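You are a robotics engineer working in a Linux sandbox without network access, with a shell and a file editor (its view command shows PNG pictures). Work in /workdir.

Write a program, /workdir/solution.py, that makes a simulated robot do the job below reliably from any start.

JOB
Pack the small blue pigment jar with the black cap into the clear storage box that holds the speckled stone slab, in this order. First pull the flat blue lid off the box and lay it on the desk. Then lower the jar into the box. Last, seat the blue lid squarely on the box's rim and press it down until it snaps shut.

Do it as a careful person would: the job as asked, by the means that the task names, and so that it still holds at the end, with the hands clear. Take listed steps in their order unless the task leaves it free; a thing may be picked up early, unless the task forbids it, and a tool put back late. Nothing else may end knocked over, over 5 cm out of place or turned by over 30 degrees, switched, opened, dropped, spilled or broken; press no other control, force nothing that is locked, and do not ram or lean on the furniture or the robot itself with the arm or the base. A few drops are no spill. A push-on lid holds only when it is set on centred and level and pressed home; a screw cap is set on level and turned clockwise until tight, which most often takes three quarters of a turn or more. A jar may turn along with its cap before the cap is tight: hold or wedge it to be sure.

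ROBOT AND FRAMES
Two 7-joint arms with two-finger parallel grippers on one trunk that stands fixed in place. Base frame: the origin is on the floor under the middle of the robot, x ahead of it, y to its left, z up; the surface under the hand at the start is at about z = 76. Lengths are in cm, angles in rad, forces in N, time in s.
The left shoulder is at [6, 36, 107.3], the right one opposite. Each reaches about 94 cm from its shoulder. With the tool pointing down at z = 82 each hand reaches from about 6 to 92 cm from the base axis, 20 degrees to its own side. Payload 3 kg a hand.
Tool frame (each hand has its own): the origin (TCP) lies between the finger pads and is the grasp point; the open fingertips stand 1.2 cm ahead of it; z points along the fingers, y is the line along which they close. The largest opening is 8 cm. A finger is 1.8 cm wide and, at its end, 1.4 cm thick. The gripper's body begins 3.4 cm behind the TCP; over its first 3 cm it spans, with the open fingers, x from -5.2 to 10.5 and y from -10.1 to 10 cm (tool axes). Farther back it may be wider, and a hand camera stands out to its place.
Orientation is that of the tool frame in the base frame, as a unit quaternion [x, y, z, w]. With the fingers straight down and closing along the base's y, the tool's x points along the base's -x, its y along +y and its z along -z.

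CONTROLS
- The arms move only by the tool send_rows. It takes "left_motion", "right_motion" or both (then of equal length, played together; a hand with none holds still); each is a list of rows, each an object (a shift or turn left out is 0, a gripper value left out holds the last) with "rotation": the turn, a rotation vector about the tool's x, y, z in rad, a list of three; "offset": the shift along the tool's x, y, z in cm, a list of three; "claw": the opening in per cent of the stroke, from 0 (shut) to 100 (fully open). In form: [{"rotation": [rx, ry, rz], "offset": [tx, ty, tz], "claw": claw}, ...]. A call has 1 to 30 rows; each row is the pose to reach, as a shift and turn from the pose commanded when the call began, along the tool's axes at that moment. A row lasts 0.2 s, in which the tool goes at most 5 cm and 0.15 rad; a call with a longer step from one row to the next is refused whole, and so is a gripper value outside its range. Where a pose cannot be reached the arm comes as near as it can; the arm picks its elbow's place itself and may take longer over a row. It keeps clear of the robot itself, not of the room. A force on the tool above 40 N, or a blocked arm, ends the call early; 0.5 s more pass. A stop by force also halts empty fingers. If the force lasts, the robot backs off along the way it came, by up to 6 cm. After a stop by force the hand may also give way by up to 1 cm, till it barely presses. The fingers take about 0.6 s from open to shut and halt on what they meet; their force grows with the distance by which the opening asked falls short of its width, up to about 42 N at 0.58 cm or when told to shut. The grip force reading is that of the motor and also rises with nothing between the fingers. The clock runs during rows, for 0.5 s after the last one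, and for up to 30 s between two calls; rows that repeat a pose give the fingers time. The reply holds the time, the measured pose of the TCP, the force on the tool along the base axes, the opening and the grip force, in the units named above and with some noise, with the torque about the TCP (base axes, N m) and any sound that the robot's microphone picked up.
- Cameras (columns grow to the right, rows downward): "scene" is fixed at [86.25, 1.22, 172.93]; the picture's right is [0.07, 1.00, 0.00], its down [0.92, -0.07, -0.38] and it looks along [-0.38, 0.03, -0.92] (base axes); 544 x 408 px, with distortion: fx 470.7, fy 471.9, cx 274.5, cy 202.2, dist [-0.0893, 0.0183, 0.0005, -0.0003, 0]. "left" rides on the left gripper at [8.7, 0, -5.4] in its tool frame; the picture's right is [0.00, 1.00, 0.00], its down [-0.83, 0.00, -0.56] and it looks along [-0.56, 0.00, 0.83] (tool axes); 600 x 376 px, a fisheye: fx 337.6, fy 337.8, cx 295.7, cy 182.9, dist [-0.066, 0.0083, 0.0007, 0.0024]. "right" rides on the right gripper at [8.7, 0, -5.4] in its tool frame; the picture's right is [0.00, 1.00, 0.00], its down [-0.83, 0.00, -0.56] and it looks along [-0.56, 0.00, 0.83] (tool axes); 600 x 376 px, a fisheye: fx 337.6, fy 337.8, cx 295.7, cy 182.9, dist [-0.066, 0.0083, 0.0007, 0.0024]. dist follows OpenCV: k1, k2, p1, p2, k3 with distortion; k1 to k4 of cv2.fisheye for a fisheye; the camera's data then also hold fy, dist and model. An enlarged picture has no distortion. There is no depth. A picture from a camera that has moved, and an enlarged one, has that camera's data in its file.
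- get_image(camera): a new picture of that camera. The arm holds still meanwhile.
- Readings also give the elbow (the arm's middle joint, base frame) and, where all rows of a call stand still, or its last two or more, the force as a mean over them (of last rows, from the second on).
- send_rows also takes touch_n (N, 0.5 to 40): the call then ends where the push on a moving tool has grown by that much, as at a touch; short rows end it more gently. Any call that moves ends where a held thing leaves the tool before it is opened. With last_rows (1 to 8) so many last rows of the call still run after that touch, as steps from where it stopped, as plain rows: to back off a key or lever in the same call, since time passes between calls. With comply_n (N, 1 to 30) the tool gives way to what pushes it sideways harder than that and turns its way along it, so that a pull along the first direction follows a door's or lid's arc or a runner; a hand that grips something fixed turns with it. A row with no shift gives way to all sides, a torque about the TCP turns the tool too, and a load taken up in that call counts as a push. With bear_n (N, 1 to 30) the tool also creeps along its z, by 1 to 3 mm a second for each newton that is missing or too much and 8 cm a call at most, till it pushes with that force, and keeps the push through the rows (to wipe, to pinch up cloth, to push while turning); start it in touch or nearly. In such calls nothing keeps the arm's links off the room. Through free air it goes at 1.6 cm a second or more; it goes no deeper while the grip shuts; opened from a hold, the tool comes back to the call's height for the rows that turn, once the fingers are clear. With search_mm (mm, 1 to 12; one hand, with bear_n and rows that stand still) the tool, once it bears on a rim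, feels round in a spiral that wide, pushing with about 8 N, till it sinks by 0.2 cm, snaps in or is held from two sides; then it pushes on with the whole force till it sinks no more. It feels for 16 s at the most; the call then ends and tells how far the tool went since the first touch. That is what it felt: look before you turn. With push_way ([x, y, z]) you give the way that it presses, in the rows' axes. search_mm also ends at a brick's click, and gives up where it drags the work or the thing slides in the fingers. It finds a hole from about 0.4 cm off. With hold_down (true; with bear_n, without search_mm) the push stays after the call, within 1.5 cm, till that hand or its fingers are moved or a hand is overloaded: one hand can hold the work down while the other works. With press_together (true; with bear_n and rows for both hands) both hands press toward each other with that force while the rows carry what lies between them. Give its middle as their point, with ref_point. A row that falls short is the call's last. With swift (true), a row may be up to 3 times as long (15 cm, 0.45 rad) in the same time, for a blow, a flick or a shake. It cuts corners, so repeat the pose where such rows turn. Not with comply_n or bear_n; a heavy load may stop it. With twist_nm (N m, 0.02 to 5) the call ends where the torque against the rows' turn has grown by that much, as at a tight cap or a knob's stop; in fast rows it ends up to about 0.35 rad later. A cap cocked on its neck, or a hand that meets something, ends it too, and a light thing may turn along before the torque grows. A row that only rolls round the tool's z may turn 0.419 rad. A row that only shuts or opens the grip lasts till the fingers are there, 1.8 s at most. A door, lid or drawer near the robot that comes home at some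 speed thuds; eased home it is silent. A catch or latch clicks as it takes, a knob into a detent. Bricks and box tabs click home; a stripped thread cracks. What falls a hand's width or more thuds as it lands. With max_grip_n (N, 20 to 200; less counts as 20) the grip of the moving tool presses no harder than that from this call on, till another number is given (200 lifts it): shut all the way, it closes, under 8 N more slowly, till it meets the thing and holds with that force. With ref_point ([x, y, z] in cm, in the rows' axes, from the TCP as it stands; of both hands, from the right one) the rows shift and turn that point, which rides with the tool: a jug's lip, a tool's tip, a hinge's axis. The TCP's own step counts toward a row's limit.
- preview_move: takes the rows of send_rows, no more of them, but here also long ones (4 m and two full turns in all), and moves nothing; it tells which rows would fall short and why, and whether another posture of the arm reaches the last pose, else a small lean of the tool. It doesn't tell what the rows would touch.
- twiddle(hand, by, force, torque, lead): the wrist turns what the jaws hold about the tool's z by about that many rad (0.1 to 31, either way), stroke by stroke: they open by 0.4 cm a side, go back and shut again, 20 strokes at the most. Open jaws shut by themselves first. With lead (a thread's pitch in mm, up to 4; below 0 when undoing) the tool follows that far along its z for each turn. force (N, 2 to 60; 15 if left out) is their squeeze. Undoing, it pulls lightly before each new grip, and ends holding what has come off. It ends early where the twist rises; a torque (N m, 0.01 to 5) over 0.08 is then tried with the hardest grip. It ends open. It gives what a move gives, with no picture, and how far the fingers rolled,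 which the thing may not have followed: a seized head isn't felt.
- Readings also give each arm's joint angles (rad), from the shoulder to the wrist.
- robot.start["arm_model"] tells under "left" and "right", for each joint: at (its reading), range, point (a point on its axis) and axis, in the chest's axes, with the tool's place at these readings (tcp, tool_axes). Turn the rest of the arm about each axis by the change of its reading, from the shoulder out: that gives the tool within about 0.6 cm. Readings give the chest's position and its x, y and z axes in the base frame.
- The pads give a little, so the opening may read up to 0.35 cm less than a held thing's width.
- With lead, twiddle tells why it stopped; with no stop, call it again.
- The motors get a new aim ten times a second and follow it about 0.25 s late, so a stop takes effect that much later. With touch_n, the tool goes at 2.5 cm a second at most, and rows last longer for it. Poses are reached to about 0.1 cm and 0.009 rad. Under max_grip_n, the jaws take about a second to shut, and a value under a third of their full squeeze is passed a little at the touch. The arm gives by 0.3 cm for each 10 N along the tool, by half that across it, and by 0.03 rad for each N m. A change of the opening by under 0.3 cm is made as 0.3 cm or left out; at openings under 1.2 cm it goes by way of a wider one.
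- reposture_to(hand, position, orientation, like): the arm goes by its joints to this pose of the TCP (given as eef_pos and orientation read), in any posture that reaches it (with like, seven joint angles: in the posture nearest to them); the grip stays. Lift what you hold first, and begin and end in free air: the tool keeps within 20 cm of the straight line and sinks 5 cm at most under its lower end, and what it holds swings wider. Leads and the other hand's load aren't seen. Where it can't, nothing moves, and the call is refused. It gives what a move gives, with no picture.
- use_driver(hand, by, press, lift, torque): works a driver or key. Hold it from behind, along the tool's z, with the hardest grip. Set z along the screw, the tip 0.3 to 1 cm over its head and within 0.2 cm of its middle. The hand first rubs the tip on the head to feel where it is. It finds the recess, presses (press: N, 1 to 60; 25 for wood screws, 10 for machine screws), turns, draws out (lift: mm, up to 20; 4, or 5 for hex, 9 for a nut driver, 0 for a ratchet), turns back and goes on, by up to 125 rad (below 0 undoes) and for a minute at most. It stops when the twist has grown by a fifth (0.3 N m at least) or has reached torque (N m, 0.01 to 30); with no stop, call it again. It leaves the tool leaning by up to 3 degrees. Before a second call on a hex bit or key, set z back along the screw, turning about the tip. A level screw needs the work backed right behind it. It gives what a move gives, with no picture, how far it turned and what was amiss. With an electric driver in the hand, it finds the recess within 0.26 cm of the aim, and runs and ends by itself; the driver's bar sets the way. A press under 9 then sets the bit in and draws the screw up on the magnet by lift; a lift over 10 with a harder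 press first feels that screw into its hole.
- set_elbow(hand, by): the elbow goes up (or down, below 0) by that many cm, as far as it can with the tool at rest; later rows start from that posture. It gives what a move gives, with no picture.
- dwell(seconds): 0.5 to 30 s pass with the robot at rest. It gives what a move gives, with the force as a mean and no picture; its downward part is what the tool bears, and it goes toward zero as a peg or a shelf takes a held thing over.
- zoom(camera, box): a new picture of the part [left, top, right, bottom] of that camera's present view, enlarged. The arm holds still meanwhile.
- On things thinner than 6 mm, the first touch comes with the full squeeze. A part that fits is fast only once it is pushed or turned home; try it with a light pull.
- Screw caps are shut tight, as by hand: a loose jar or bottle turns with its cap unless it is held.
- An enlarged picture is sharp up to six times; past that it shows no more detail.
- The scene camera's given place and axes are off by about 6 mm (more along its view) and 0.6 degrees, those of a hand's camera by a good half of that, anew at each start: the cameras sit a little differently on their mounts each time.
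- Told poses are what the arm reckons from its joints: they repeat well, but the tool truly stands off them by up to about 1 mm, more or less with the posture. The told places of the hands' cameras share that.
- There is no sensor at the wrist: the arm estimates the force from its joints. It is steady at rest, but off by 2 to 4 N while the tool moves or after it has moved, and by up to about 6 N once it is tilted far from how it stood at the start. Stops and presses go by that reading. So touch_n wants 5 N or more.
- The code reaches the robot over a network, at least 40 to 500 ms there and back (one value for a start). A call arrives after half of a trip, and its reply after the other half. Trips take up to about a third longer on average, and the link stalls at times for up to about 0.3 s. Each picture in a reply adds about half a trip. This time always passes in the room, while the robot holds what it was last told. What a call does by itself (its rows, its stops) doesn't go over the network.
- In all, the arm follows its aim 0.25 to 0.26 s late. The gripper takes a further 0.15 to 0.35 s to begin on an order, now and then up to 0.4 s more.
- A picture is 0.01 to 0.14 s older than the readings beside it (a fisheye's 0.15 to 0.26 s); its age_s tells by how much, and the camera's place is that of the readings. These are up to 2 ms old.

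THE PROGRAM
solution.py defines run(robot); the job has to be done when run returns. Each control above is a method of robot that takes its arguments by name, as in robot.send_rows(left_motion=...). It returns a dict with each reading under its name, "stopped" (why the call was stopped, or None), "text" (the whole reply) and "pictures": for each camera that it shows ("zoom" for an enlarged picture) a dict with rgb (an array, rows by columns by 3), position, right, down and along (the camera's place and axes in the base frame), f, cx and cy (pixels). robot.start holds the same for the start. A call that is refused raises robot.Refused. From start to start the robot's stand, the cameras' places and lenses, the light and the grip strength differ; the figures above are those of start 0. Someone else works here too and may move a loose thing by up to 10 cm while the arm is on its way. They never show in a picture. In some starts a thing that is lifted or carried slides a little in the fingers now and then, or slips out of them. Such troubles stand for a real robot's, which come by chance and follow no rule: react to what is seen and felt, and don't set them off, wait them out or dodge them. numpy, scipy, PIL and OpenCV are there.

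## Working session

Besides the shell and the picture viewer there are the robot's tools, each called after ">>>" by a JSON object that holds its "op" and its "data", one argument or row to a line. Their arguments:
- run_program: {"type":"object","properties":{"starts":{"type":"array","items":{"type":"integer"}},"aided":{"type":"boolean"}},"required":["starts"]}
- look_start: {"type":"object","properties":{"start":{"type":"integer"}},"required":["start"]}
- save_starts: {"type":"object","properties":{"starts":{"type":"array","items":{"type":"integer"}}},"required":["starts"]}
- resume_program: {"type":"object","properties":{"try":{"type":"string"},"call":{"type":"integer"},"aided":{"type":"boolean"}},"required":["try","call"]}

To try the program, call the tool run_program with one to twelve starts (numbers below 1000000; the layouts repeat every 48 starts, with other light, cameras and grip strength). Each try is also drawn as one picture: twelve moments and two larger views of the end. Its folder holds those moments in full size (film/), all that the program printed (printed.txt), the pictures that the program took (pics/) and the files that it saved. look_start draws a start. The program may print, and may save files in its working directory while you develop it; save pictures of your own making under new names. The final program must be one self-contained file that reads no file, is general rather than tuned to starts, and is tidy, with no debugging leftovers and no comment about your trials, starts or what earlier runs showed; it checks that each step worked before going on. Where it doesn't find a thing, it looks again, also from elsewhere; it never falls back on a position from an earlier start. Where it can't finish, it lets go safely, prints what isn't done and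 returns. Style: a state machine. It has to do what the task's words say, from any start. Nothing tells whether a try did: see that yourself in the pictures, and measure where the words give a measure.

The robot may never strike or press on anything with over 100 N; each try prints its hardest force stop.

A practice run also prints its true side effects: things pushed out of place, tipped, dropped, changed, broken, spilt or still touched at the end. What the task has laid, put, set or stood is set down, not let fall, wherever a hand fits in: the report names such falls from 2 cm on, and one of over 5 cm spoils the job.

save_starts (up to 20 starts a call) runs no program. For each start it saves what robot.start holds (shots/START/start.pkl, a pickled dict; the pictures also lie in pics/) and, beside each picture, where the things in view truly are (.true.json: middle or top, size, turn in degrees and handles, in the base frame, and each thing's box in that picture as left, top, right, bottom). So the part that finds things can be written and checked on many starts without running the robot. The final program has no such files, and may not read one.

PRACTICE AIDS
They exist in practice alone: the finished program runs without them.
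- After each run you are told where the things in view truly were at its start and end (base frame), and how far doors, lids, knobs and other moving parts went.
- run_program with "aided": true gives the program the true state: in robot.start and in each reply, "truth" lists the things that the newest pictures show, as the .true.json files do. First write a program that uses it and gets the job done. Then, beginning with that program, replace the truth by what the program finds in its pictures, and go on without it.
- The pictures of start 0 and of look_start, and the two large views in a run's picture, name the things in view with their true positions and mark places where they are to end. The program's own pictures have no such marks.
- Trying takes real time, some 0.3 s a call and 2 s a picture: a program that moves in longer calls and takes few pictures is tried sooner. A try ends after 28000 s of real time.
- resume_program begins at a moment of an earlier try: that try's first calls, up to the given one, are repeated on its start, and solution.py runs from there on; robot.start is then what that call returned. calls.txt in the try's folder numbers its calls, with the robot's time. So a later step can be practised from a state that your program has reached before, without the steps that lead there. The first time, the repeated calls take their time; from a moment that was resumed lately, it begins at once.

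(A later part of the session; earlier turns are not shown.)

View /workdir/pics/m1.png

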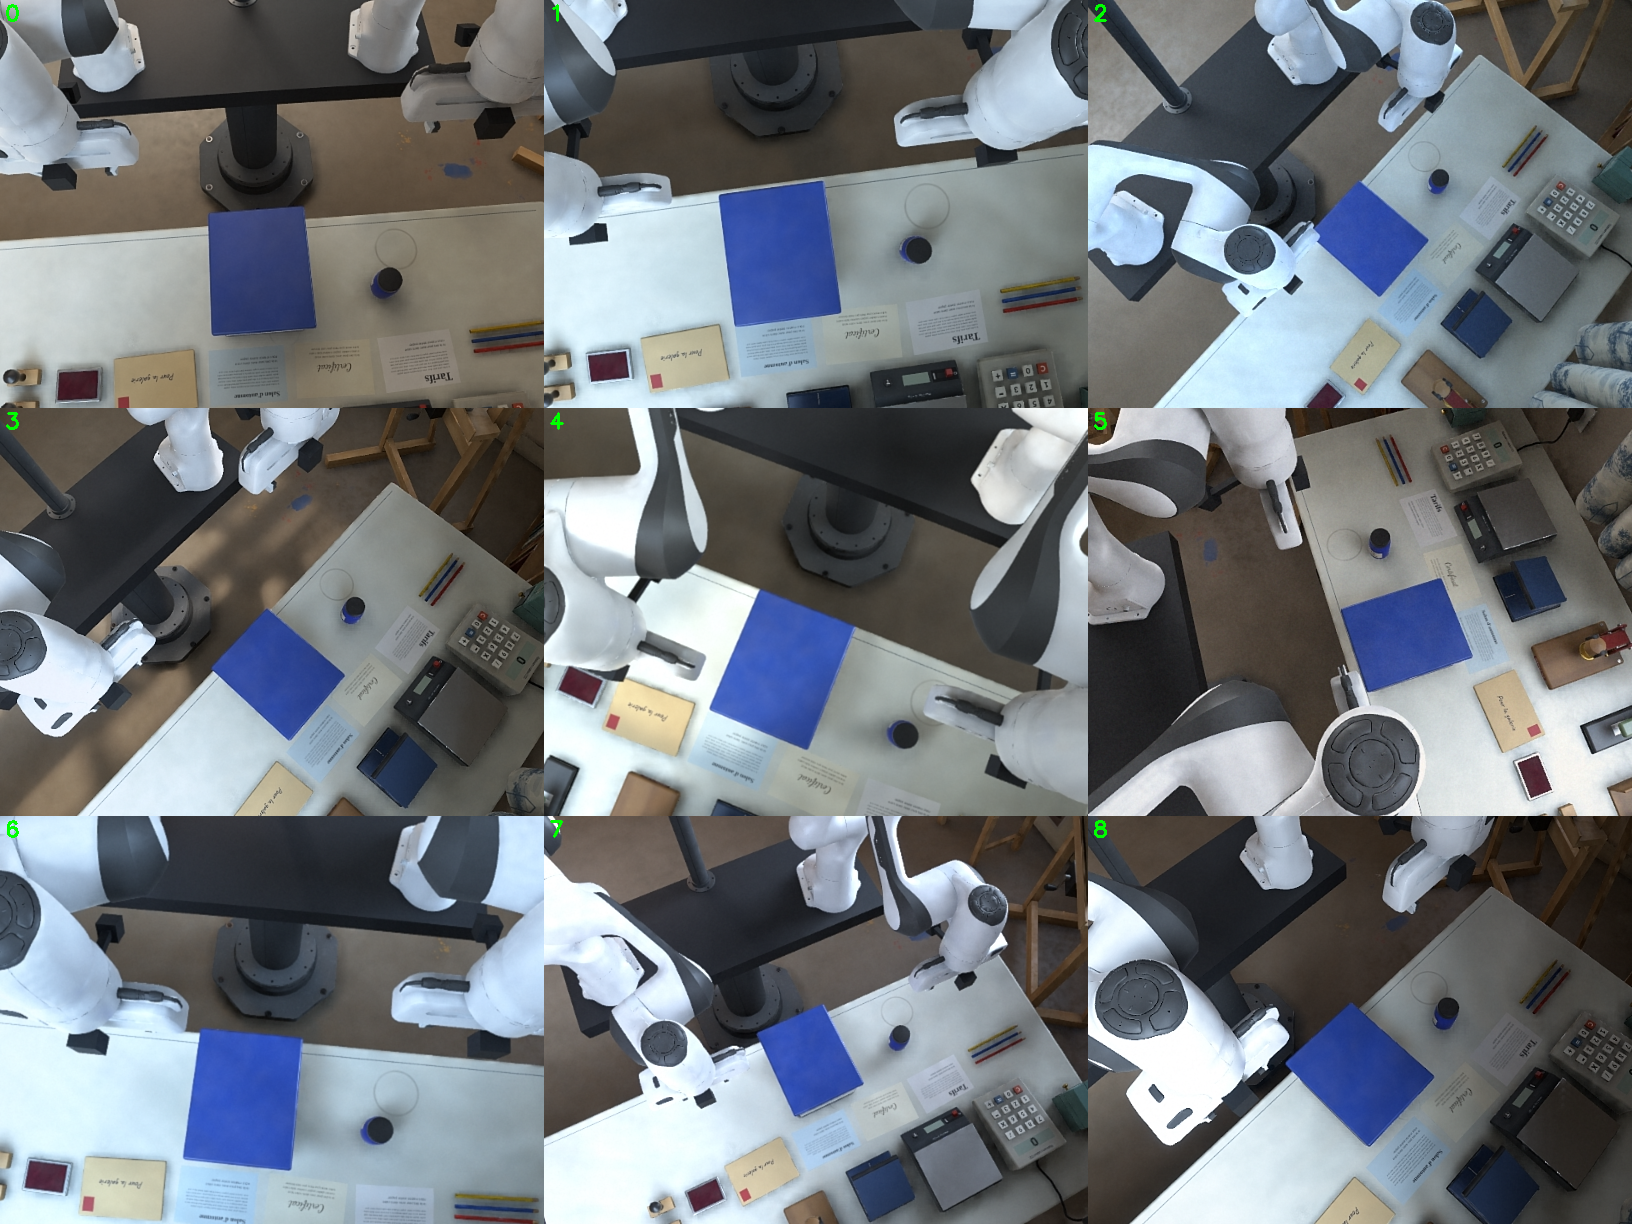

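```bash
cd /workdir; cat > lib.py <<'E'
import numpy as np, cv2
from scipy.spatial.transform import Rotation as Rot

def frame(z, x):
    z=np.array(z,float); z/=np.linalg.norm(z)
    x=np.array(x,float); x-=z*(x@z); x/=np.linalg.norm(x)
    return np.column_stack([x,np.cross(z,x),z])

class Bot:
    def __init__(s, robot):
        s.r=robot; s.last=robot.start
    def pose(s,h):
        return np.array(s.last[h+'_eef_pos'],float), Rot.from_quat(s.last[h+'_orientation']).as_matrix()
    def rows(s,h,p,R,n,claw=None):
        p0,R0=s.pose(h)
        d=R0.T@(np.array(p,float)-p0); w=Rot.from_matrix(R0.T@R).as_rotvec()
        out=[]
        for i in range(1,n+1):
            row={'offset':(d*i/n).tolist(),'rotation':(w*i/n).tolist()}
            if claw is not None: row['claw']=claw
            out.append(row)
        return out
    def move(s, step=3.0, turn=0.12, claw=None, say=True, **kw):
        T={h:kw.pop(h) for h in ('left','right') if h in kw}
        n=1
        for h,(p,R) in T.items():
            p0,R0=s.pose(h)
            if R is None: T[h]=(p,R0); R=R0
            n=max(n,int(np.ceil(np.linalg.norm(np.array(p)-p0)/step)),int(np.ceil(Rot.from_matrix(R0.T@R).magnitude()/turn)))
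        n=min(n,30)
        s.last=s.r.send_rows(**{h+'_motion':s.rows(h,p,R,n,claw) for h,(p,R) in T.items()},**kw)
        if say: s.say()
        return s.last
    def say(s):
        L=s.last
        print('t',L['clock'],'stopped',L['stopped'])
        for h in ('left','right'):
            if h+'_eef_pos' in L: print('   ',h,L[h+'_eef_pos'],'F',L[h+'_ft_force'],'M',L[h+'_moment'],'gap',L[h+'_finger_gap'])
        extra=[l for l in L['text'].split('\n') if not l.startswith(('left_','right_','clock','chest'))]
        if extra: print('    >>',extra)
        for t in L.get('truth',[]) if isinstance(L.get('truth'),list) else []:
            if t['name'] in ('clear storage box','lapis jar','storage box lid'): print('      T',t['name'],t['centre'],t.get('yaw'),t.get('tilt'))
E
cat > mk.sh <<'E'
#!/bin/bash
cat lib.py $1 > solution.py
E
chmod +x mk.sh
cat > e1.py <<'E'

def run(robot):
    b=Bot(robot)
    print(robot.start.get('truth'))
    R=frame([0,0.83,-0.56],[0,-0.56,-0.83])
    R=frame([0,0,-1],[0,-1,0])
    b.move(right=([60,-25,100],R), left=([60,25,100],frame([0,0,-1],[0,1,0])))
    print(b.last['text'], list(b.last['pictures']))
    robot.get_image(camera='right'); robot.get_image(camera='left')
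    a=np.radians(45)
    R=frame([0,np.sin(a),-np.cos(a)],[0,-1,0])
    b.move(right=([65,-17,87],R))
    r=robot.get_image(camera='right'); print(r['text'], r.keys())
    r=robot.zoom(camera='right',box=[300,100,500,300]); print(r['text'], {k:v for k,v in r['pictures']['zoom'].items() if k!='rgb'})
    r=robot.zoom(camera='right',box=[100,100,300,300])
    b.move(right=([54,-17,87],R))
    r=robot.get_image(camera='right')
    r=robot.zoom(camera='right',box=[200,100,400,300])
E
./mk.sh e1.py
```

```text
(no output)
```

>>> {"op": "run_program", "data": {
  "starts": [0],
  "aided": true
}}

```text
start 0: the program ran to its end; ended at 9 s after 10 calls; force stops 0; side effects: none; picture: runs/004_start0/film.png
truly, at the start (base frame, cm): clear storage box middle [65.0, 0.0, 81.6], turned -90.0 degrees; lapis jar middle [68.0, 25.0, 79.7], turned -90.0 degrees; storage box lid middle [65.0, 0.0, 87.9], turned -90.0 degrees; ink slab middle [65.0, 0.0, 77.0], turned 0.0 degrees
truly, at the end (base frame, cm): clear storage box middle [65.0, 0.0, 81.6], turned -90.0 degrees; lapis jar middle [68.0, 25.0, 79.7], turned -90.0 degrees; storage box lid middle [65.0, 0.0, 87.9], turned -90.0 degrees; ink slab middle [65.0, 0.0, 77.0], turned 0.0 degrees; padded envelope middle [83.4, -22.0, 76.4], turned -87.0 degrees; price list middle [83.2, 30.0, 76.0], its own corners [[77.7, 37.3, 76.0], [78.2, 22.3, 76.0], [88.7, 22.7, 76.0], [88.2, 37.7, 76.0]], 100% lying open; leaflet middle [83.2, -4.0, 76.0], its own corners [[78.0, 3.5, 76.0], [77.9, -11.5, 76.0], [88.4, -11.5, 76.0], [88.4, 3.5, 76.0]], 100% lying open; certificate middle [83.2, 13.0, 76.0], turned -92.0 degrees; ink pad middle [83.0, -37.0, 76.7], turned -90.0 degrees; letter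 scale switch middle [92.1, 28.3, 79.3], slid to 0.0 (shut 0.0, open 1.4); blunt pencil middle [78.5, 49.8, 76.4], turned 1.0 degrees; tare key middle [92.3, 16.5, 78.9], slid to -0.0 (shut 0.0, open 0.3); blunt pencil middle [80.5, 49.8, 76.4], turned 1.0 degrees; blunt pencil middle [82.5, 49.8, 76.4], turned 0.0 degrees; adder plus key middle [93.9, 37.5, 79.5], slid to -0.0 (shut 0.0, open 0.3); rubber stamp middle [81.0, -48.0, 79.7], turned -90.0 degrees
truly, parts that move: desk stamp drawer slides from 0 (shut) to 360 (open) mm: 0 at the start, 0 to 0 on the way, 0 at the end; letter scale switch slides from 0 (shut) to 14 (open) mm: 0 at the start, 0 to 0 on the way, 0 at the end; tare key slides from 0 (shut) to 3 (open) mm: -0 at the start, -0 to -0 on the way, -0 at the end; desk card drawer slides from 0 (shut) to 360 (open) mm: 0 at the start, 0 to 0 on the way, 0 at the end; seal embosser lever turns from 0 (shut) to 20 (open) degrees: -0 at the start, -0 to -0 on the way, -0 at the end; adder plus key slides from 0 (shut) to 3 (open) mm: -0 at the start, -0 to -0 on the way, -0 at the end
4 stopped None
    left [59.98, 25.03, 100.03] F [-1.1, 0.1, 1.3] M [0.04, -0.03, -0.09] gap 7.99
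    right [59.97, -24.99, 99.97] F [0.6, -1.0, 0.9] M [0.24, 0.07, 0.08] gap 7.99
    >> ["left joints allow a turn about the tool's z of: [2.269, -3.316]", "right joints allow a turn about the tool's z of: [3.316, -2.269]"]
      T clear storage box [65.0, 0.0, 81.6] -90.0 0
      T lapis jar [68.0, 25.0, 79.7] -90.0 0
      T storage box lid [65.0, 0.0, 87.9] -90.0 0
clock: 3.4
left_eef_pos: [59.98, 25.03, 100.03]
left_orientation: [0.707, 0.707, -0.001, -0.002]
left_ft_force: [-1.1, 0.1, 1.3]
left_moment: [0.04, -0.03, -0.09]
left_finger_gap: 7.99
left_gripper_force: 0.1
left_joint angles: [0.134, 0.091, 0.066, 2.147, -0.009, 0.908, -1.365]
left_elbow: [16.91, 34.02, 138.0]
right_eef_pos: [59.97, -24.99, 99.97]
right_orientation: [0.709, -0.705, -0.001, -0.001]
right_ft_force: [0.6, -1.0, 0.9]
right_moment: [0.24, 0.07, 0.08]
right_finger_gap: 7.99
right_gripper_force: 0.0
right_joint angles: [0.15, 0.091, 0.051, 2.15, -0.003, 0.902, -1.372]
right_elbow: [16.91, -33.89, 137.99]
left joints allow a turn about the tool's z of: [2.269, -3.316]
right joints allow a turn about the tool's z of: [3.316, -2.269]
chest position: [-0.01, -0.01, 107.31]
chest axes: [[1.0, 0.0, 0.0001], [0.0, 1.0, 0.0], [-0.0001, 0.0, 1.0]] []
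t 6.2 stopped None
    left [60.0, 25.04, 100.01] F [-0.2, 0.3, 2.4] M [0.11, 0.08, -0.15] gap 7.99
    right [65.15, -17.09, 87.06] F [1.3, -1.6, -2.5] M [0.6, 0.2, 0.17] gap 7.99
    >> ["right joints allow a turn about the tool's z of: [4.363, -2.618]"]
      T clear storage box [65.0, 0.0, 81.6] -90.0 0
      T lapis jar [68.0, 25.0, 79.7] -90.0 0
      T storage box lid [65.0, 0.0, 87.9] -90.0 0
taken dict_keys(['stopped', 'text', 'taken', 'truth', 'pictures'])
2.37 times; it has an f, cx and cy of its own {'position': array([ 64.98, -27.03,  84.62]), 'right': array([-0.9999,  0.0116, -0.0027]), 'down': array([-3.000e-04,  1.901e-01,  9.818e-01]), 'along': array([ 0.0118,  0.9817, -0.1901]), 'f': 801.8, 'cx': -10.6, 'cy': 244.8, 'age_s': 0.164}
t 8.6 stopped None
    left [60.0, 25.03, 100.0] F [-1.0, -0.6, 0.7] M [0.12, -0.1, 0.03] gap 7.99
    right [53.92, -17.03, 87.0] F [1.6, -0.6, -1.5] M [0.42, 0.23, 0.19] gap 7.99
    >> ["right joints allow a turn about the tool's z of: [4.363, -1.222]"]
      T clear storage box [65.0, 0.0, 81.6] -90.0 0
      T lapis jar [68.0, 25.0, 79.7] -90.0 0
      T storage box lid [65.0, 0.0, 87.9] -90.0 0
```

```bash
cd /workdir; ls runs/004_start0 runs/004_start0/pics; cat runs/004_start0/calls.txt | cut -c1-200; cat > mp.py <<'E'
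import sys,cv2,numpy as np
out=sys.argv[1]; nc=int(sys.argv[2]); fs=sys.argv[3:]
ims=[cv2.imread(f) for f in fs]
H=max(i.shape[0] for i in ims); W=max(i.shape[1] for i in ims)
o=[]
for f,i in zip(fs,ims):
    c=np.zeros((H,W,3),np.uint8); c[:i.shape[0],:i.shape[1]]=i
    cv2.putText(c,f.split('/')[-1][:-4],(5,15),0,0.5,(0,255,0),1); o.append(c)
while len(o)%nc: o.append(o[0]*0)
cv2.imwrite(out,np.vstack([np.hstack(o[i:i+nc]) for i in range(0,len(o),nc)]))
E
python mp.py pics/a.png 3 $(ls runs/004_start0/pics/*.png | grep -v 000_)
```

```text
runs/004_start0:
calls.txt
film
film.png
pics
printed.txt
solution.py

runs/004_start0/pics:
000_left.json
000_left.png
000_right.json
000_right.png
000_scene.json
000_scene.png
002_right.json
002_right.png
003_left.json
003_left.png
006_right.json
006_right.png
007_zoom.json
007_zoom.png
008_zoom.json
008_zoom.png
010_right.json
010_right.png
011_zoom.json
011_zoom.png
1 3.4 s send_rows
2 3.6 s get_image
3 3.9 s get_image
4 6.2 s send_rows
5 6.4 s get_image
6 6.7 s zoom
7 7.0 s zoom
8 8.6 s send_rows
9 8.7 s get_image
10 9.0 s zoom
```

View /workdir/pics/a.png

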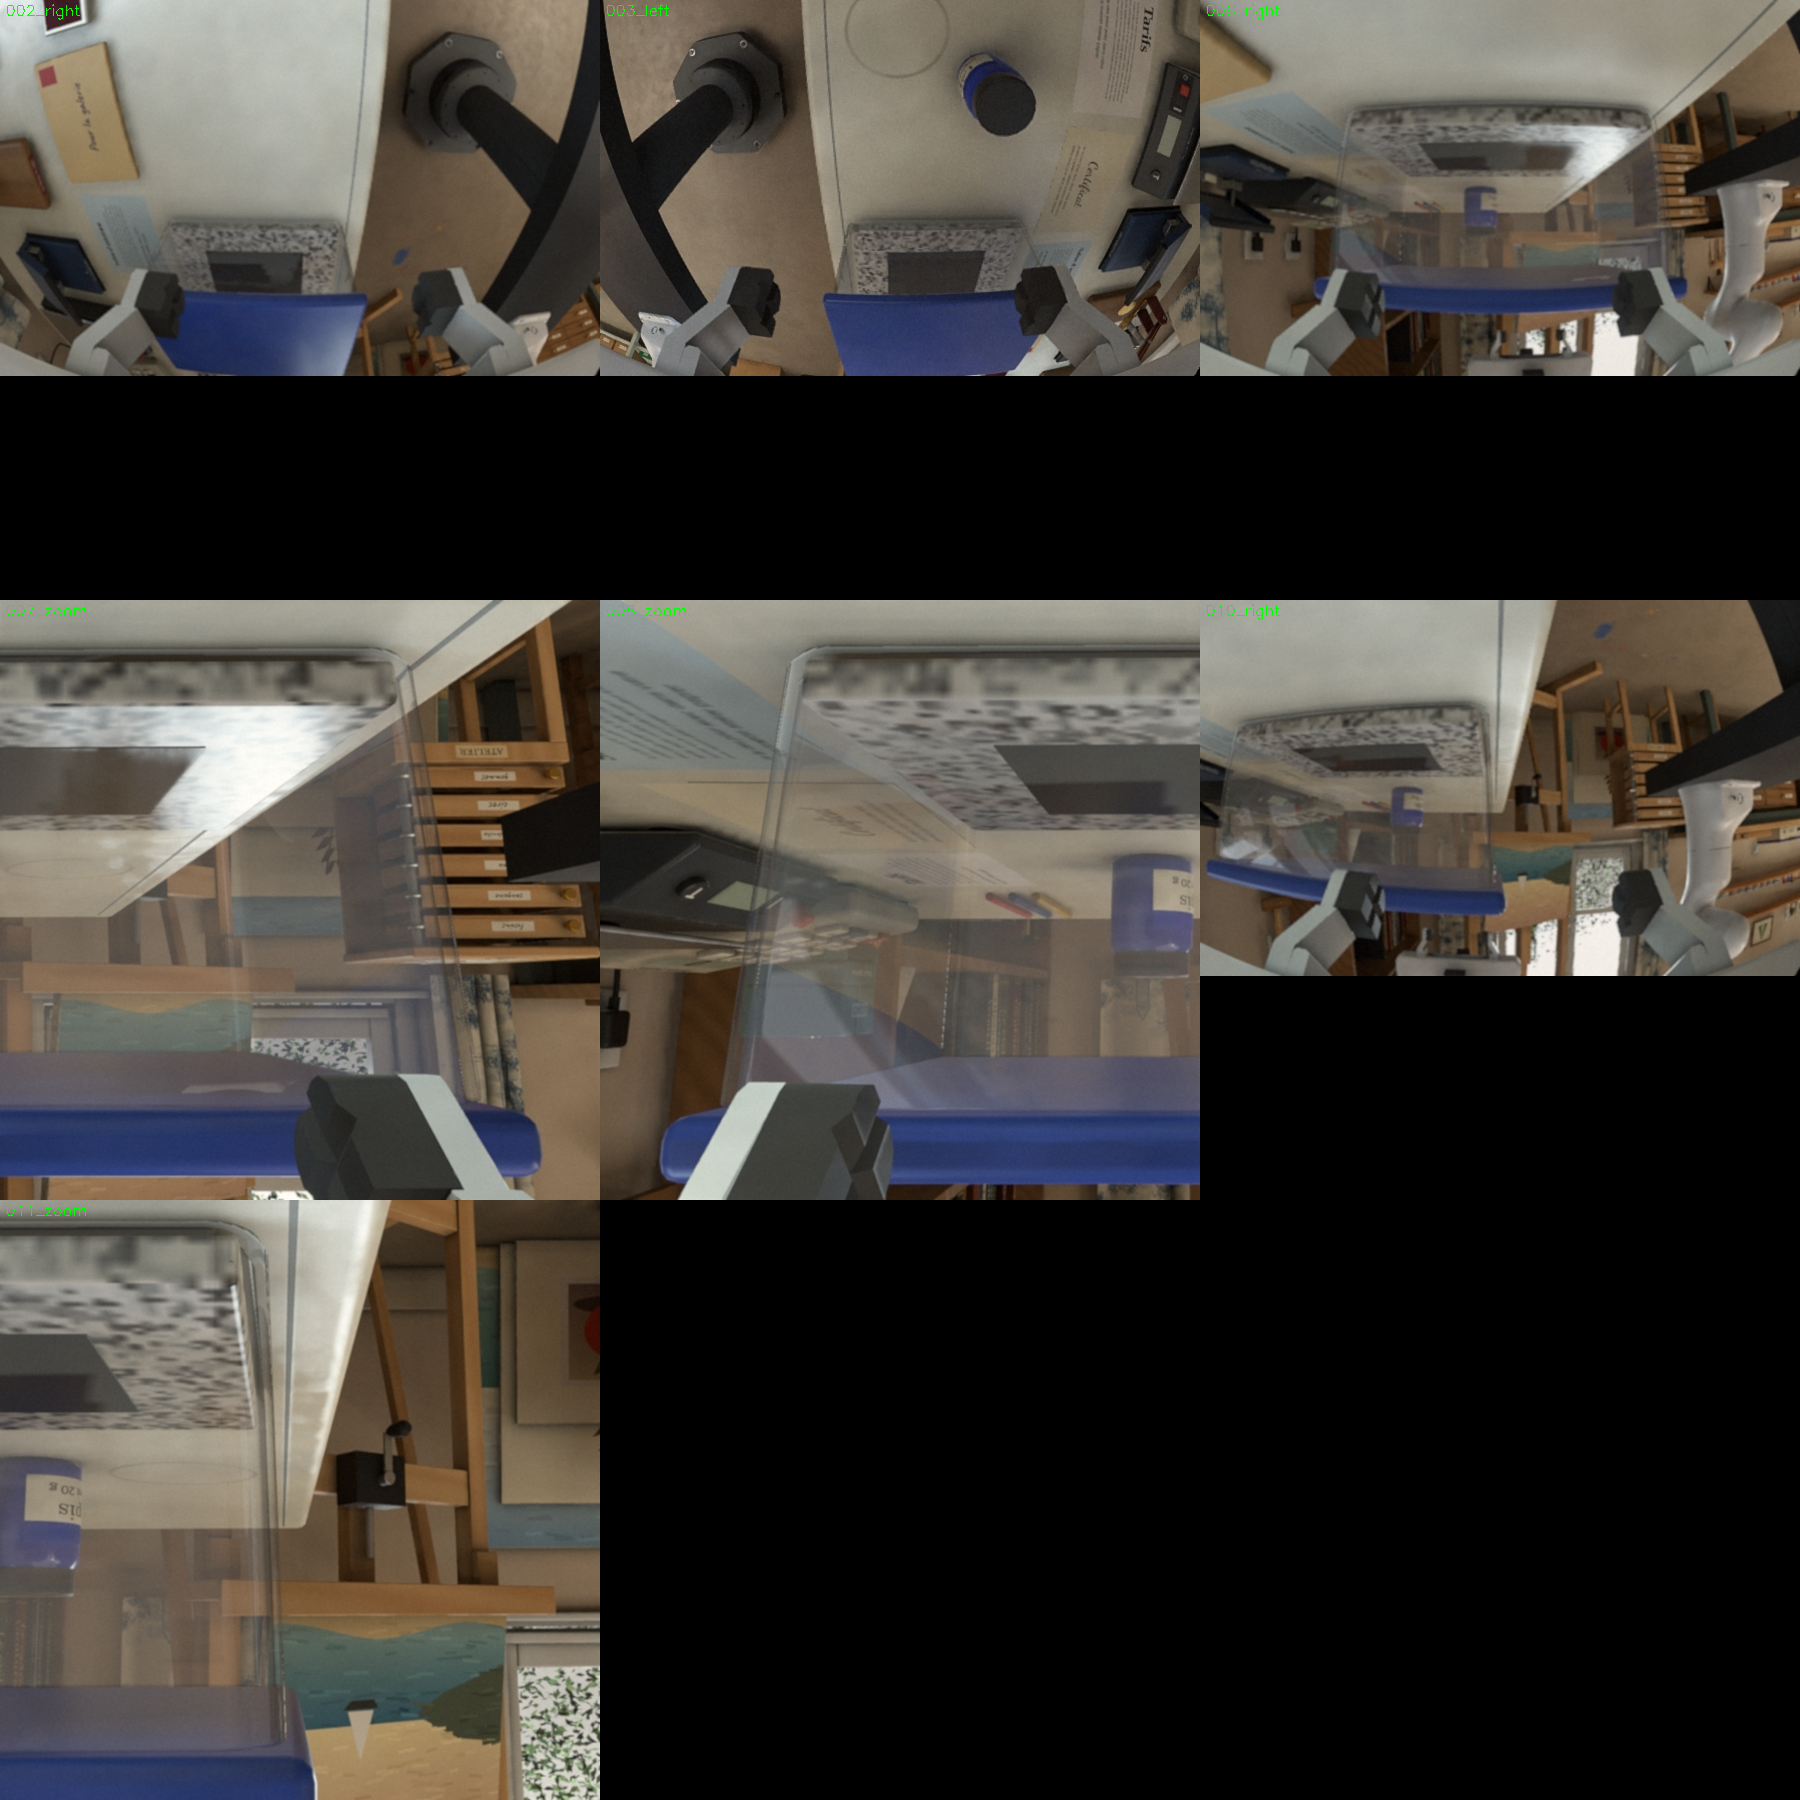

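```bash
cd /workdir; cat > e2.py <<'E'

def tr(b,name):
    return [t for t in b.last['truth'] if t['name']==name][0]
def run(robot):
    b=Bot(robot)
    c=np.array(tr(b,'storage box lid')['centre'])
    RL=frame([0,0,-1],[0,1,0]); RR=frame([0,0,-1],[0,-1,0])
    b.move(left=(c+[0,13,10],RL), right=(c+[0,-13,10],RR))
    b.move(left=(c+[0,11,0.4],RL), right=(c+[0,-11,0.4],RR))
    for y in (10.5,10.3,10.2,10.1,10.0,9.9):
        b.move(left=(c+[0,y,0.4],RL), right=(c+[0,-y,0.4],RR))
    robot.get_image(camera='right')
    for z in (0.1,0.2,0.3,0.4,0.5,0.6,0.8,1.0,1.5,2,3):
        b.move(left=(c+[0,y,0.4+z],RL), right=(c+[0,-y,0.4+z],RR))
        r=robot.get_image(camera='right')
        print([(t['name'],t['centre']) for t in r['truth'] if 'box' in t['name']])
E
./mk.sh e2.py
```

```text
(no output)
```

>>> {"op": "run_program", "data": {
  "starts": [0],
  "aided": true
}}

```text
start 0: the program ran to its end; ended at 23 s after 31 calls; force stops 1, the hardest at 42 N; side effects: lidded box was pushed out of place; lidded box/cap is still touched; picture: runs/005_start0/film.png
truly, at the start (base frame, cm): clear storage box middle [65.0, 0.0, 81.6], turned -90.0 degrees; lapis jar middle [68.0, 25.0, 79.7], turned -90.0 degrees; storage box lid middle [65.0, 0.0, 87.9], turned -90.0 degrees; ink slab middle [65.0, 0.0, 77.0], turned 0.0 degrees
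truly, at the end (base frame, cm): clear storage box middle [65.1, 0.0, 83.9], turned -90.0 degrees; lapis jar middle [68.0, 25.0, 79.7], turned -90.0 degrees; storage box lid middle [65.2, 0.0, 90.2], turned -90.0 degrees; ink slab middle [65.1, 0.0, 79.3], turned 0.0 degrees; certificate middle [83.2, 13.0, 76.0], turned -92.0 degrees; leaflet middle [83.2, -4.0, 76.0], its own corners [[78.0, 3.5, 76.0], [77.9, -11.5, 76.0], [88.4, -11.5, 76.0], [88.4, 3.5, 76.0]], 100% lying open; padded envelope middle [83.4, -22.0, 76.4], turned -87.0 degrees; tare key middle [92.3, 16.5, 78.9], slid to -0.0 (shut 0.0, open 0.3); price list middle [83.2, 30.0, 76.0], its own corners [[77.7, 37.3, 76.0], [78.2, 22.3, 76.0], [88.7, 22.7, 76.0], [88.2, 37.7, 76.0]], 100% lying open; desk stamp drawer middle [74.1, 26.6, 65.0], slid to 0.0 (shut 0.0, open 36.0); letter scale switch middle [92.1, 28.3, 79.3], slid to 0.0 (shut 0.0, open 1.4); ink pad middle [83.0, -37.0, 76.7], turned -90.0 degrees; hole punch lever middle [99.6, 3.0, 82.6], turned to -0.0 degrees (shut 0.0, open 20.0); hole punch middle [99.3, 3.0, 78.5], turned -90.0 degrees; seal embosser lever middle [104.0, -15.5, 88.5], turned to -0.0 degrees (shut 0.0, open 20.0); desk card drawer middle [74.1, -38.6, 65.0], slid to 0.0 (shut 0.0, open 36.0)
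truly, parts that move: tare key slides from 0 (shut) to 3 (open) mm: -0 at the start, -0 to -0 on the way, -0 at the end; letter scale switch slides from 0 (shut) to 14 (open) mm: 0 at the start, 0 to 0 on the way, 0 at the end; desk stamp drawer slides from 0 (shut) to 360 (open) mm: 0 at the start, 0 to 0 on the way, 0 at the end; hole punch lever turns from 0 (shut) to 20 (open) degrees: -0 at the start, -0 to -0 on the way, -0 at the end; seal embosser lever turns from 0 (shut) to 20 (open) degrees: -0 at the start, -0 to -0 on the way, -0 at the end; adder plus key slides from 0 (shut) to 3 (open) mm: -0 at the start, -0 to -0 on the way, -0 at the end; desk card drawer slides from 0 (shut) to 360 (open) mm: 0 at the start, 0 to 0 on the way, 0 at the end
8.0] -90.0 0
[('clear storage box', [65.2, 0.0, 81.6]), ('storage box lid', [65.2, 0.0, 88.0])]
t 19.6 stopped None
    left [64.99, 10.2, 89.11] F [2.6, 12.2, -4.1] M [0.15, 0.26, 0.04] gap 7.99
    right [65.06, -10.12, 89.22] F [-2.6, -12.3, -6.8] M [0.02, -0.34, 0.12] gap 7.99
    >> ["left joints allow a turn about the tool's z of: [2.967, -3.316]", "right joints allow a turn about the tool's z of: [3.316, -2.967]", 'stops so far: 1, the hardest at 42 N']
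      T clear storage box [65.1, 0.0, 81.8] -90.0 1
      T lapis jar [68.0, 25.0, 79.7] -90.0 0
      T storage box lid [65.2, 0.0, 88.1] -90.0 1
[('clear storage box', [65.1, 0.0, 81.8]), ('storage box lid', [65.2, 0.0, 88.1])]
t 20.8 stopped None
    left [65.09, 10.18, 89.69] F [0.6, 16.4, -4.3] M [0.34, 0.22, -0.06] gap 7.99
    right [65.04, -10.14, 89.71] F [-2.1, -17.7, -6.4] M [-0.03, -0.26, 0.42] gap 7.99
    >> ["left joints allow a turn about the tool's z of: [2.967, -3.316]", "right joints allow a turn about the tool's z of: [3.316, -2.967]", 'stops so far: 1, the hardest at 42 N']
      T clear storage box [65.1, 0.0, 82.3] -90.0 1
      T lapis jar [68.0, 25.0, 79.7] -90.0 0
      T storage box lid [65.2, 0.0, 88.6] -90.0 1
[('clear storage box', [65.1, 0.0, 82.3]), ('storage box lid', [65.2, 0.0, 88.6])]
t 21.9 stopped None
    left [65.05, 10.13, 90.35] F [3.2, 21.7, -5.1] M [0.39, 0.2, -0.11] gap 7.99
    right [65.01, -10.2, 90.23] F [-3.1, -22.7, -6.4] M [-0.16, -0.17, 0.49] gap 7.99
    >> ["left joints allow a turn about the tool's z of: [2.967, -3.316]", "right joints allow a turn about the tool's z of: [3.316, -2.967]", 'stops so far: 1, the hardest at 42 N']
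      T clear storage box [65.1, 0.0, 82.9] -90.0 1
      T lapis jar [68.0, 25.0, 79.7] -90.0 0
      T storage box lid [65.2, -0.1, 89.2] -90.0 1
[('clear storage box', [65.1, 0.0, 82.9]), ('storage box lid', [65.2, -0.1, 89.2])]
t 23.1 stopped None
    left [65.09, 10.15, 91.27] F [2.2, 27.2, -5.3] M [0.34, 0.07, -0.16] gap 7.99
    right [65.05, -10.16, 91.26] F [-2.3, -27.5, -7.2] M [0.01, -0.06, 0.58] gap 7.99
    >> ["left joints allow a turn about the tool's z of: [2.967, -2.967]", "right joints allow a turn about the tool's z of: [2.967, -2.967]", 'stops so far: 1, the hardest at 42 N']
      T clear storage box [65.2, 0.0, 83.9] -90.0 1
      T lapis jar [68.0, 25.0, 79.7] -90.0 0
      T storage box lid [65.2, 0.0, 90.2] -90.0 1
[('clear storage box', [65.1, 0.0, 83.9]), ('storage box lid', [65.2, 0.0, 90.2])]
```

```bash
cd /workdir; grep -v -e '  T ' -e '>> \["left joints' runs/005_start0/printed.txt | head -70; grep -i -e 'force on' -e 'backed' -e sound runs/005_start0/printed.txt | head
```

```text
t 3.4 stopped None
    left [64.94, 13.01, 97.94] F [-1.1, 0.2, 1.3] M [0.02, -0.02, -0.11] gap 7.99
    right [65.0, -12.94, 97.95] F [0.9, -1.5, 0.0] M [0.32, 0.02, 0.08] gap 7.99
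t 4.9 stopped None
    left [65.02, 11.05, 88.31] F [-1.3, -0.6, 1.2] M [0.19, -0.02, 0.0] gap 7.99
    right [64.9, -11.03, 88.25] F [1.2, -0.7, 0.7] M [0.11, 0.12, 0.06] gap 7.99
t 5.8 stopped None
    left [64.99, 10.48, 88.22] F [-0.3, 0.1, 2.4] M [0.05, 0.02, -0.07] gap 7.99
    right [65.11, -10.51, 88.2] F [0.6, -1.3, -0.1] M [0.29, 0.1, 0.1] gap 7.99
t 6.7 stopped None
    left [64.99, 10.26, 88.35] F [-0.4, 0.5, 1.1] M [0.07, 0.03, -0.11] gap 7.99
    right [65.0, -10.34, 88.4] F [1.3, -2.1, -0.3] M [0.26, 0.14, 0.03] gap 7.99
t 7.6 stopped None
    left [64.99, 10.29, 88.21] F [-1.3, -0.6, 0.3] M [0.15, 0.0, -0.05] gap 7.99
    right [64.98, -10.19, 88.33] F [0.7, -2.7, 0.5] M [0.39, 0.05, -0.01] gap 7.99
t 8.4 stopped None
    left [65.03, 10.19, 88.3] F [0.1, 2.7, -0.2] M [0.12, 0.0, -0.13] gap 7.99
    right [64.98, -10.18, 88.31] F [-0.3, -4.8, 1.0] M [0.39, 0.07, 0.1] gap 7.99
t 9.3 stopped None
    left [65.04, 10.17, 88.28] F [-0.9, 6.2, -0.8] M [0.01, 0.09, -0.26] gap 7.99
    right [64.99, -10.18, 88.31] F [-2.1, -8.9, 2.1] M [0.41, 0.01, 0.16] gap 7.99
t 10.2 stopped None
    left [65.05, 10.17, 88.27] F [-2.0, 11.9, -0.5] M [0.22, 0.13, -0.34] gap 7.99
    right [65.06, -10.17, 88.3] F [-3.6, -15.0, 4.4] M [0.37, -0.03, 0.26] gap 7.99
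t 11.4 stopped None
    left [65.05, 10.17, 88.27] F [0.2, 16.8, -2.1] M [0.26, 0.07, -0.37] gap 7.99
    right [65.06, -10.17, 88.3] F [-3.3, -18.9, 3.2] M [0.36, 0.03, 0.35] gap 7.99
[('clear storage box', [65.0, 0.0, 81.6]), ('storage box lid', [65.0, 0.0, 87.9])]
t 12.5 stopped None
    left [65.05, 10.17, 88.29] F [0.7, 21.6, -6.5] M [0.3, -0.08, -0.44] gap 7.99
    right [65.06, -10.17, 88.29] F [-2.1, -24.6, 0.1] M [0.31, -0.07, 0.55] gap 7.99
[('clear storage box', [65.0, 0.0, 81.6]), ('storage box lid', [65.0, 0.0, 88.0])]
t 13.7 stopped None
    left [65.04, 10.2, 88.48] F [1.4, 24.8, -6.3] M [0.4, 0.24, -0.66] gap 7.99
    right [64.96, -10.12, 88.33] F [-0.3, -27.5, -5.7] M [0.33, 0.13, 0.6] gap 7.99
[('clear storage box', [65.0, 0.1, 81.8]), ('storage box lid', [65.0, 0.0, 88.1])]
t 14.8 stopped None
    left [65.09, 10.18, 88.66] F [2.3, 30.9, -5.8] M [0.24, 0.17, -0.43] gap 7.99
    right [65.08, -10.15, 88.59] F [-1.3, -32.3, -6.5] M [0.12, -0.05, 0.62] gap 7.99
[('clear storage box', [65.0, 0.0, 82.0]), ('storage box lid', [65.0, 0.0, 88.4])]
t 16.0 stopped None
    left [65.05, 10.11, 88.81] F [2.4, 36.6, -6.1] M [0.21, 0.24, -0.35] gap 7.99
    right [65.07, -10.23, 88.83] F [-2.3, -37.5, -6.4] M [0.19, -0.18, 0.7] gap 7.99
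[('clear storage box', [65.0, 0.0, 82.1]), ('storage box lid', [65.0, 0.0, 88.5])]
t 17.3 stopped stopped in row 1 (right hand): the force on the tool passed its limit at 42 N (the readings are from after the stop); the commanded pose is now the measured one
    left [65.04, 10.19, 88.78] F [-0.4, 1.4, 0.8] M [0.04, 0.12, -0.05] gap 7.99
    right [64.95, -10.2, 88.79] F [-1.1, -3.8, -1.0] M [0.19, 0.02, 0.14] gap 7.99
[('clear storage box', [65.2, 0.0, 81.6]), ('storage box lid', [65.2, 0.0, 88.0])]
t 18.4 stopped None
    left [65.04, 10.18, 88.95] F [0.1, 6.6, -1.7] M [0.14, 0.09, -0.06] gap 7.99
    right [64.99, -10.19, 88.88] F [-1.6, -7.6, -5.3] M [0.12, -0.13, 0.28] gap 7.99
[('clear storage box', [65.2, 0.0, 81.6]), ('storage box lid', [65.2, 0.0, 88.0])]
t 19.6 stopped None
    left [64.99, 10.2, 89.11] F [2.6, 12.2, -4.1] M [0.15, 0.26, 0.04] gap 7.99
    right [65.06, -10.12, 89.22] F [-2.6, -12.3, -6.8] M [0.02, -0.34, 0.12] gap 7.99
[('clear storage box', [65.1, 0.0, 81.8]), ('storage box lid', [65.2, 0.0, 88.1])]
t 20.8 stopped None
    left [65.09, 10.18, 89.69] F [0.6, 16.4, -4.3] M [0.34, 0.22, -0.06] gap 7.99
    right [65.04, -10.14, 89.71] F [-2.1, -17.7, -6.4] M [-0.03, -0.26, 0.42] gap 7.99
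[('clear storage box', [65.1, 0.0, 82.3]), ('storage box lid', [65.2, 0.0, 88.6])]
t 21.9 stopped None
    left [65.05, 10.13, 90.35] F [3.2, 21.7, -5.1] M [0.39, 0.2, -0.11] gap 7.99
    right [65.01, -10.2, 90.23] F [-3.1, -22.7, -6.4] M [-0.16, -0.17, 0.49] gap 7.99
[('clear storage box', [65.1, 0.0, 82.9]), ('storage box lid', [65.2, -0.1, 89.2])]
t 23.1 stopped None
    left [65.09, 10.15, 91.27] F [2.2, 27.2, -5.3] M [0.34, 0.07, -0.16] gap 7.99
    right [65.05, -10.16, 91.26] F [-2.3, -27.5, -7.2] M [0.01, -0.06, 0.58] gap 7.99
[('clear storage box', [65.1, 0.0, 83.9]), ('storage box lid', [65.2, 0.0, 90.2])]
t 17.3 stopped stopped in row 1 (right hand): the force on the tool passed its limit at 42 N (the readings are from after the stop); the commanded pose is now the measured one
    >> ["left joints allow a turn about the tool's z of: [2.967, -3.491]", "right joints allow a turn about the tool's z of: [3.491, -2.967]", 'stops so far: 1, the hardest at 42 N', 'stopped in row 1 (right hand): the force on the tool passed its limit at 42 N (the readings are from after the stop); the commanded pose is now the measured one']
```

View /workdir/runs/005_start0/film.png

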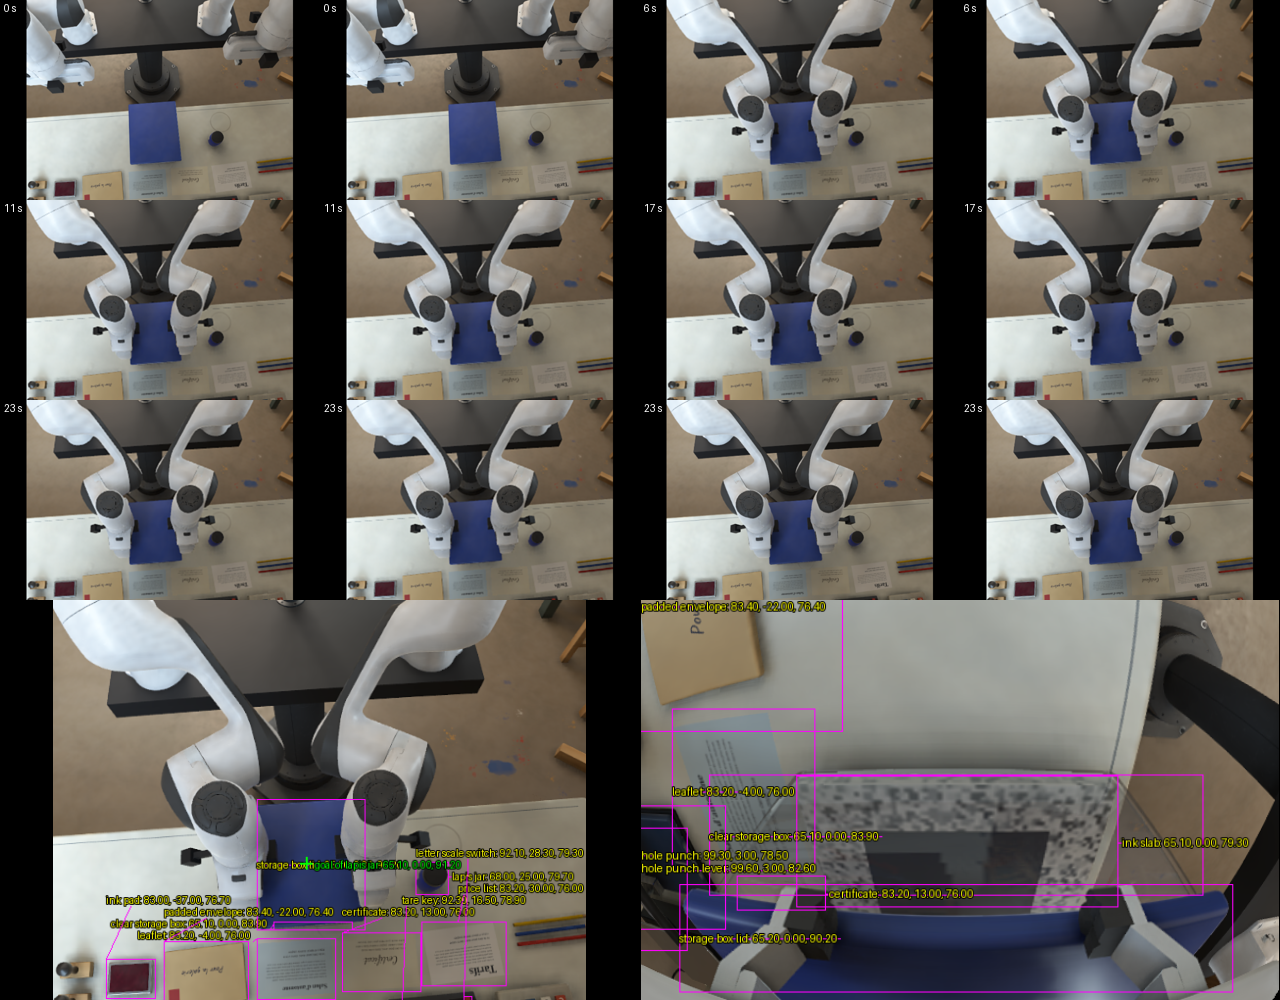

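```bash
cd /workdir; cat > lib.py <<'E'
import numpy as np, cv2
from scipy.spatial.transform import Rotation as Rot

def frame(z, x):
    z=np.array(z,float); z/=np.linalg.norm(z)
    x=np.array(x,float); x-=z*(x@z); x/=np.linalg.norm(x)
    return np.column_stack([x,np.cross(z,x),z])

class Bot:
    def __init__(s, robot):
        s.r=robot; s.last=robot.start
        s.cmd={h:s.pose(h) for h in ('left','right')}
    def pose(s,h):
        return np.array(s.last[h+'_eef_pos'],float), Rot.from_quat(s.last[h+'_orientation']).as_matrix()
    def F(s,h): return np.array(s.last[h+'_ft_force'])
    def rows(s,h,p,R,n,claw=None):
        p0,R0=s.cmd[h]
        d=R0.T@(np.array(p,float)-p0); w=Rot.from_matrix(R0.T@R).as_rotvec()
        out=[]
        for i in range(1,n+1):
            row={'offset':(d*i/n).tolist(),'rotation':(w*i/n).tolist()}
            if claw is not None: row['claw']=claw[h] if isinstance(claw,dict) else claw
            out.append(row)
        return out
    def move(s, step=3.0, turn=0.12, claw=None, say=True, n=1, hold=0, **kw):
        T={h:kw.pop(h) for h in ('left','right') if h in kw}
        for h,(p,R) in T.items():
            p0,R0=s.cmd[h]
            if R is None: R=R0
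            if p is None: p=p0
            T[h]=(np.array(p,float),R)
            n=max(n,int(np.ceil(np.linalg.norm(np.array(p)-p0)/step)),int(np.ceil(Rot.from_matrix(R0.T@R).magnitude()/turn)))
        n=min(n,30-hold)
        rows={h+'_motion':s.rows(h,p,R,n,claw) for h,(p,R) in T.items()}
        for k in rows: rows[k]+= [rows[k][-1]]*hold
        s.last=s.r.send_rows(**rows,**kw)
        for h in T:
            s.cmd[h]=s.pose(h) if s.last['stopped'] or 'bear_n' in kw else T[h]
        if say: s.say()
        return s.last
    def by(s,**kw):
        for h in ('left','right'):
            if h in kw: kw[h]=(s.cmd[h][0]+kw[h],None)
        return s.move(**kw)
    def say(s,tag=''):
        L=s.last
        o='t%.1f %s'%(L['clock'],tag)
        for h in ('left','right'):
            o+=' %s %s F%s M%s g%.2f'%(h[0].upper(),L[h+'_eef_pos'],L[h+'_ft_force'],L[h+'_moment'],L[h+'_finger_gap'])
        print(o.replace(', ',','))
        extra=[l for l in L['text'].split('\n') if not l.startswith(('left_','right_','clock','chest','left joints','right joints','stops so far'))]
        if extra: print('    >>',extra)
    def truth(s,cam='scene',say=True):
        r=s.r.get_image(camera=cam)
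        T={t['name']:t for t in r['truth']}
        if say: print('      T',' '.join('%s%s y%s t%s'%(n[-3:],T[n]['centre'],T[n].get('yaw'),T[n].get('tilt')) for n in ('clear storage box','storage box lid','lapis jar') if n in T).replace(', ',','))
        return T
def tr(b,name):
    return [t for t in b.last['truth'] if t['name']==name][0]
E
cat > e3.py <<'E'

def run(robot):
    b=Bot(robot)
    c=np.array(tr(b,'storage box lid')['centre'])
    R1=frame([0,0,-1],[0,1,0])
    RR=frame([0,1,0],[0,0,1])
    b.move(right=(c+[0,-22,14],frame([0,0.7,-0.7],[-1,0,0])))
    print(robot.preview_move(right_motion=b.rows('right',c+[0,-20,3],RR,1))['text'])
    RR=frame([0,1,0],[0,0,-1])
    print(robot.preview_move(right_motion=b.rows('right',c+[0,-20,3],RR,1))['text'])
    RR=frame([0,1,0],[0,0,1])
    b.move(right=(c+[0,-20,3],RR))
    print(b.last['right_joint angles'])
    b.move(right=(c+[0,-13,-2.2],RR))
    b.truth('right')
    b.move(right=(c+[0,-9.0,-2.2],RR),touch_n=5,step=0.2)
    b.truth('right')
    b.by(right=[0,-0.05,0])
    for i in range(12):
        b.by(right=[0,0,0.2]); b.truth('right')
E
./mk.sh e3.py
```

```text
(no output)
```

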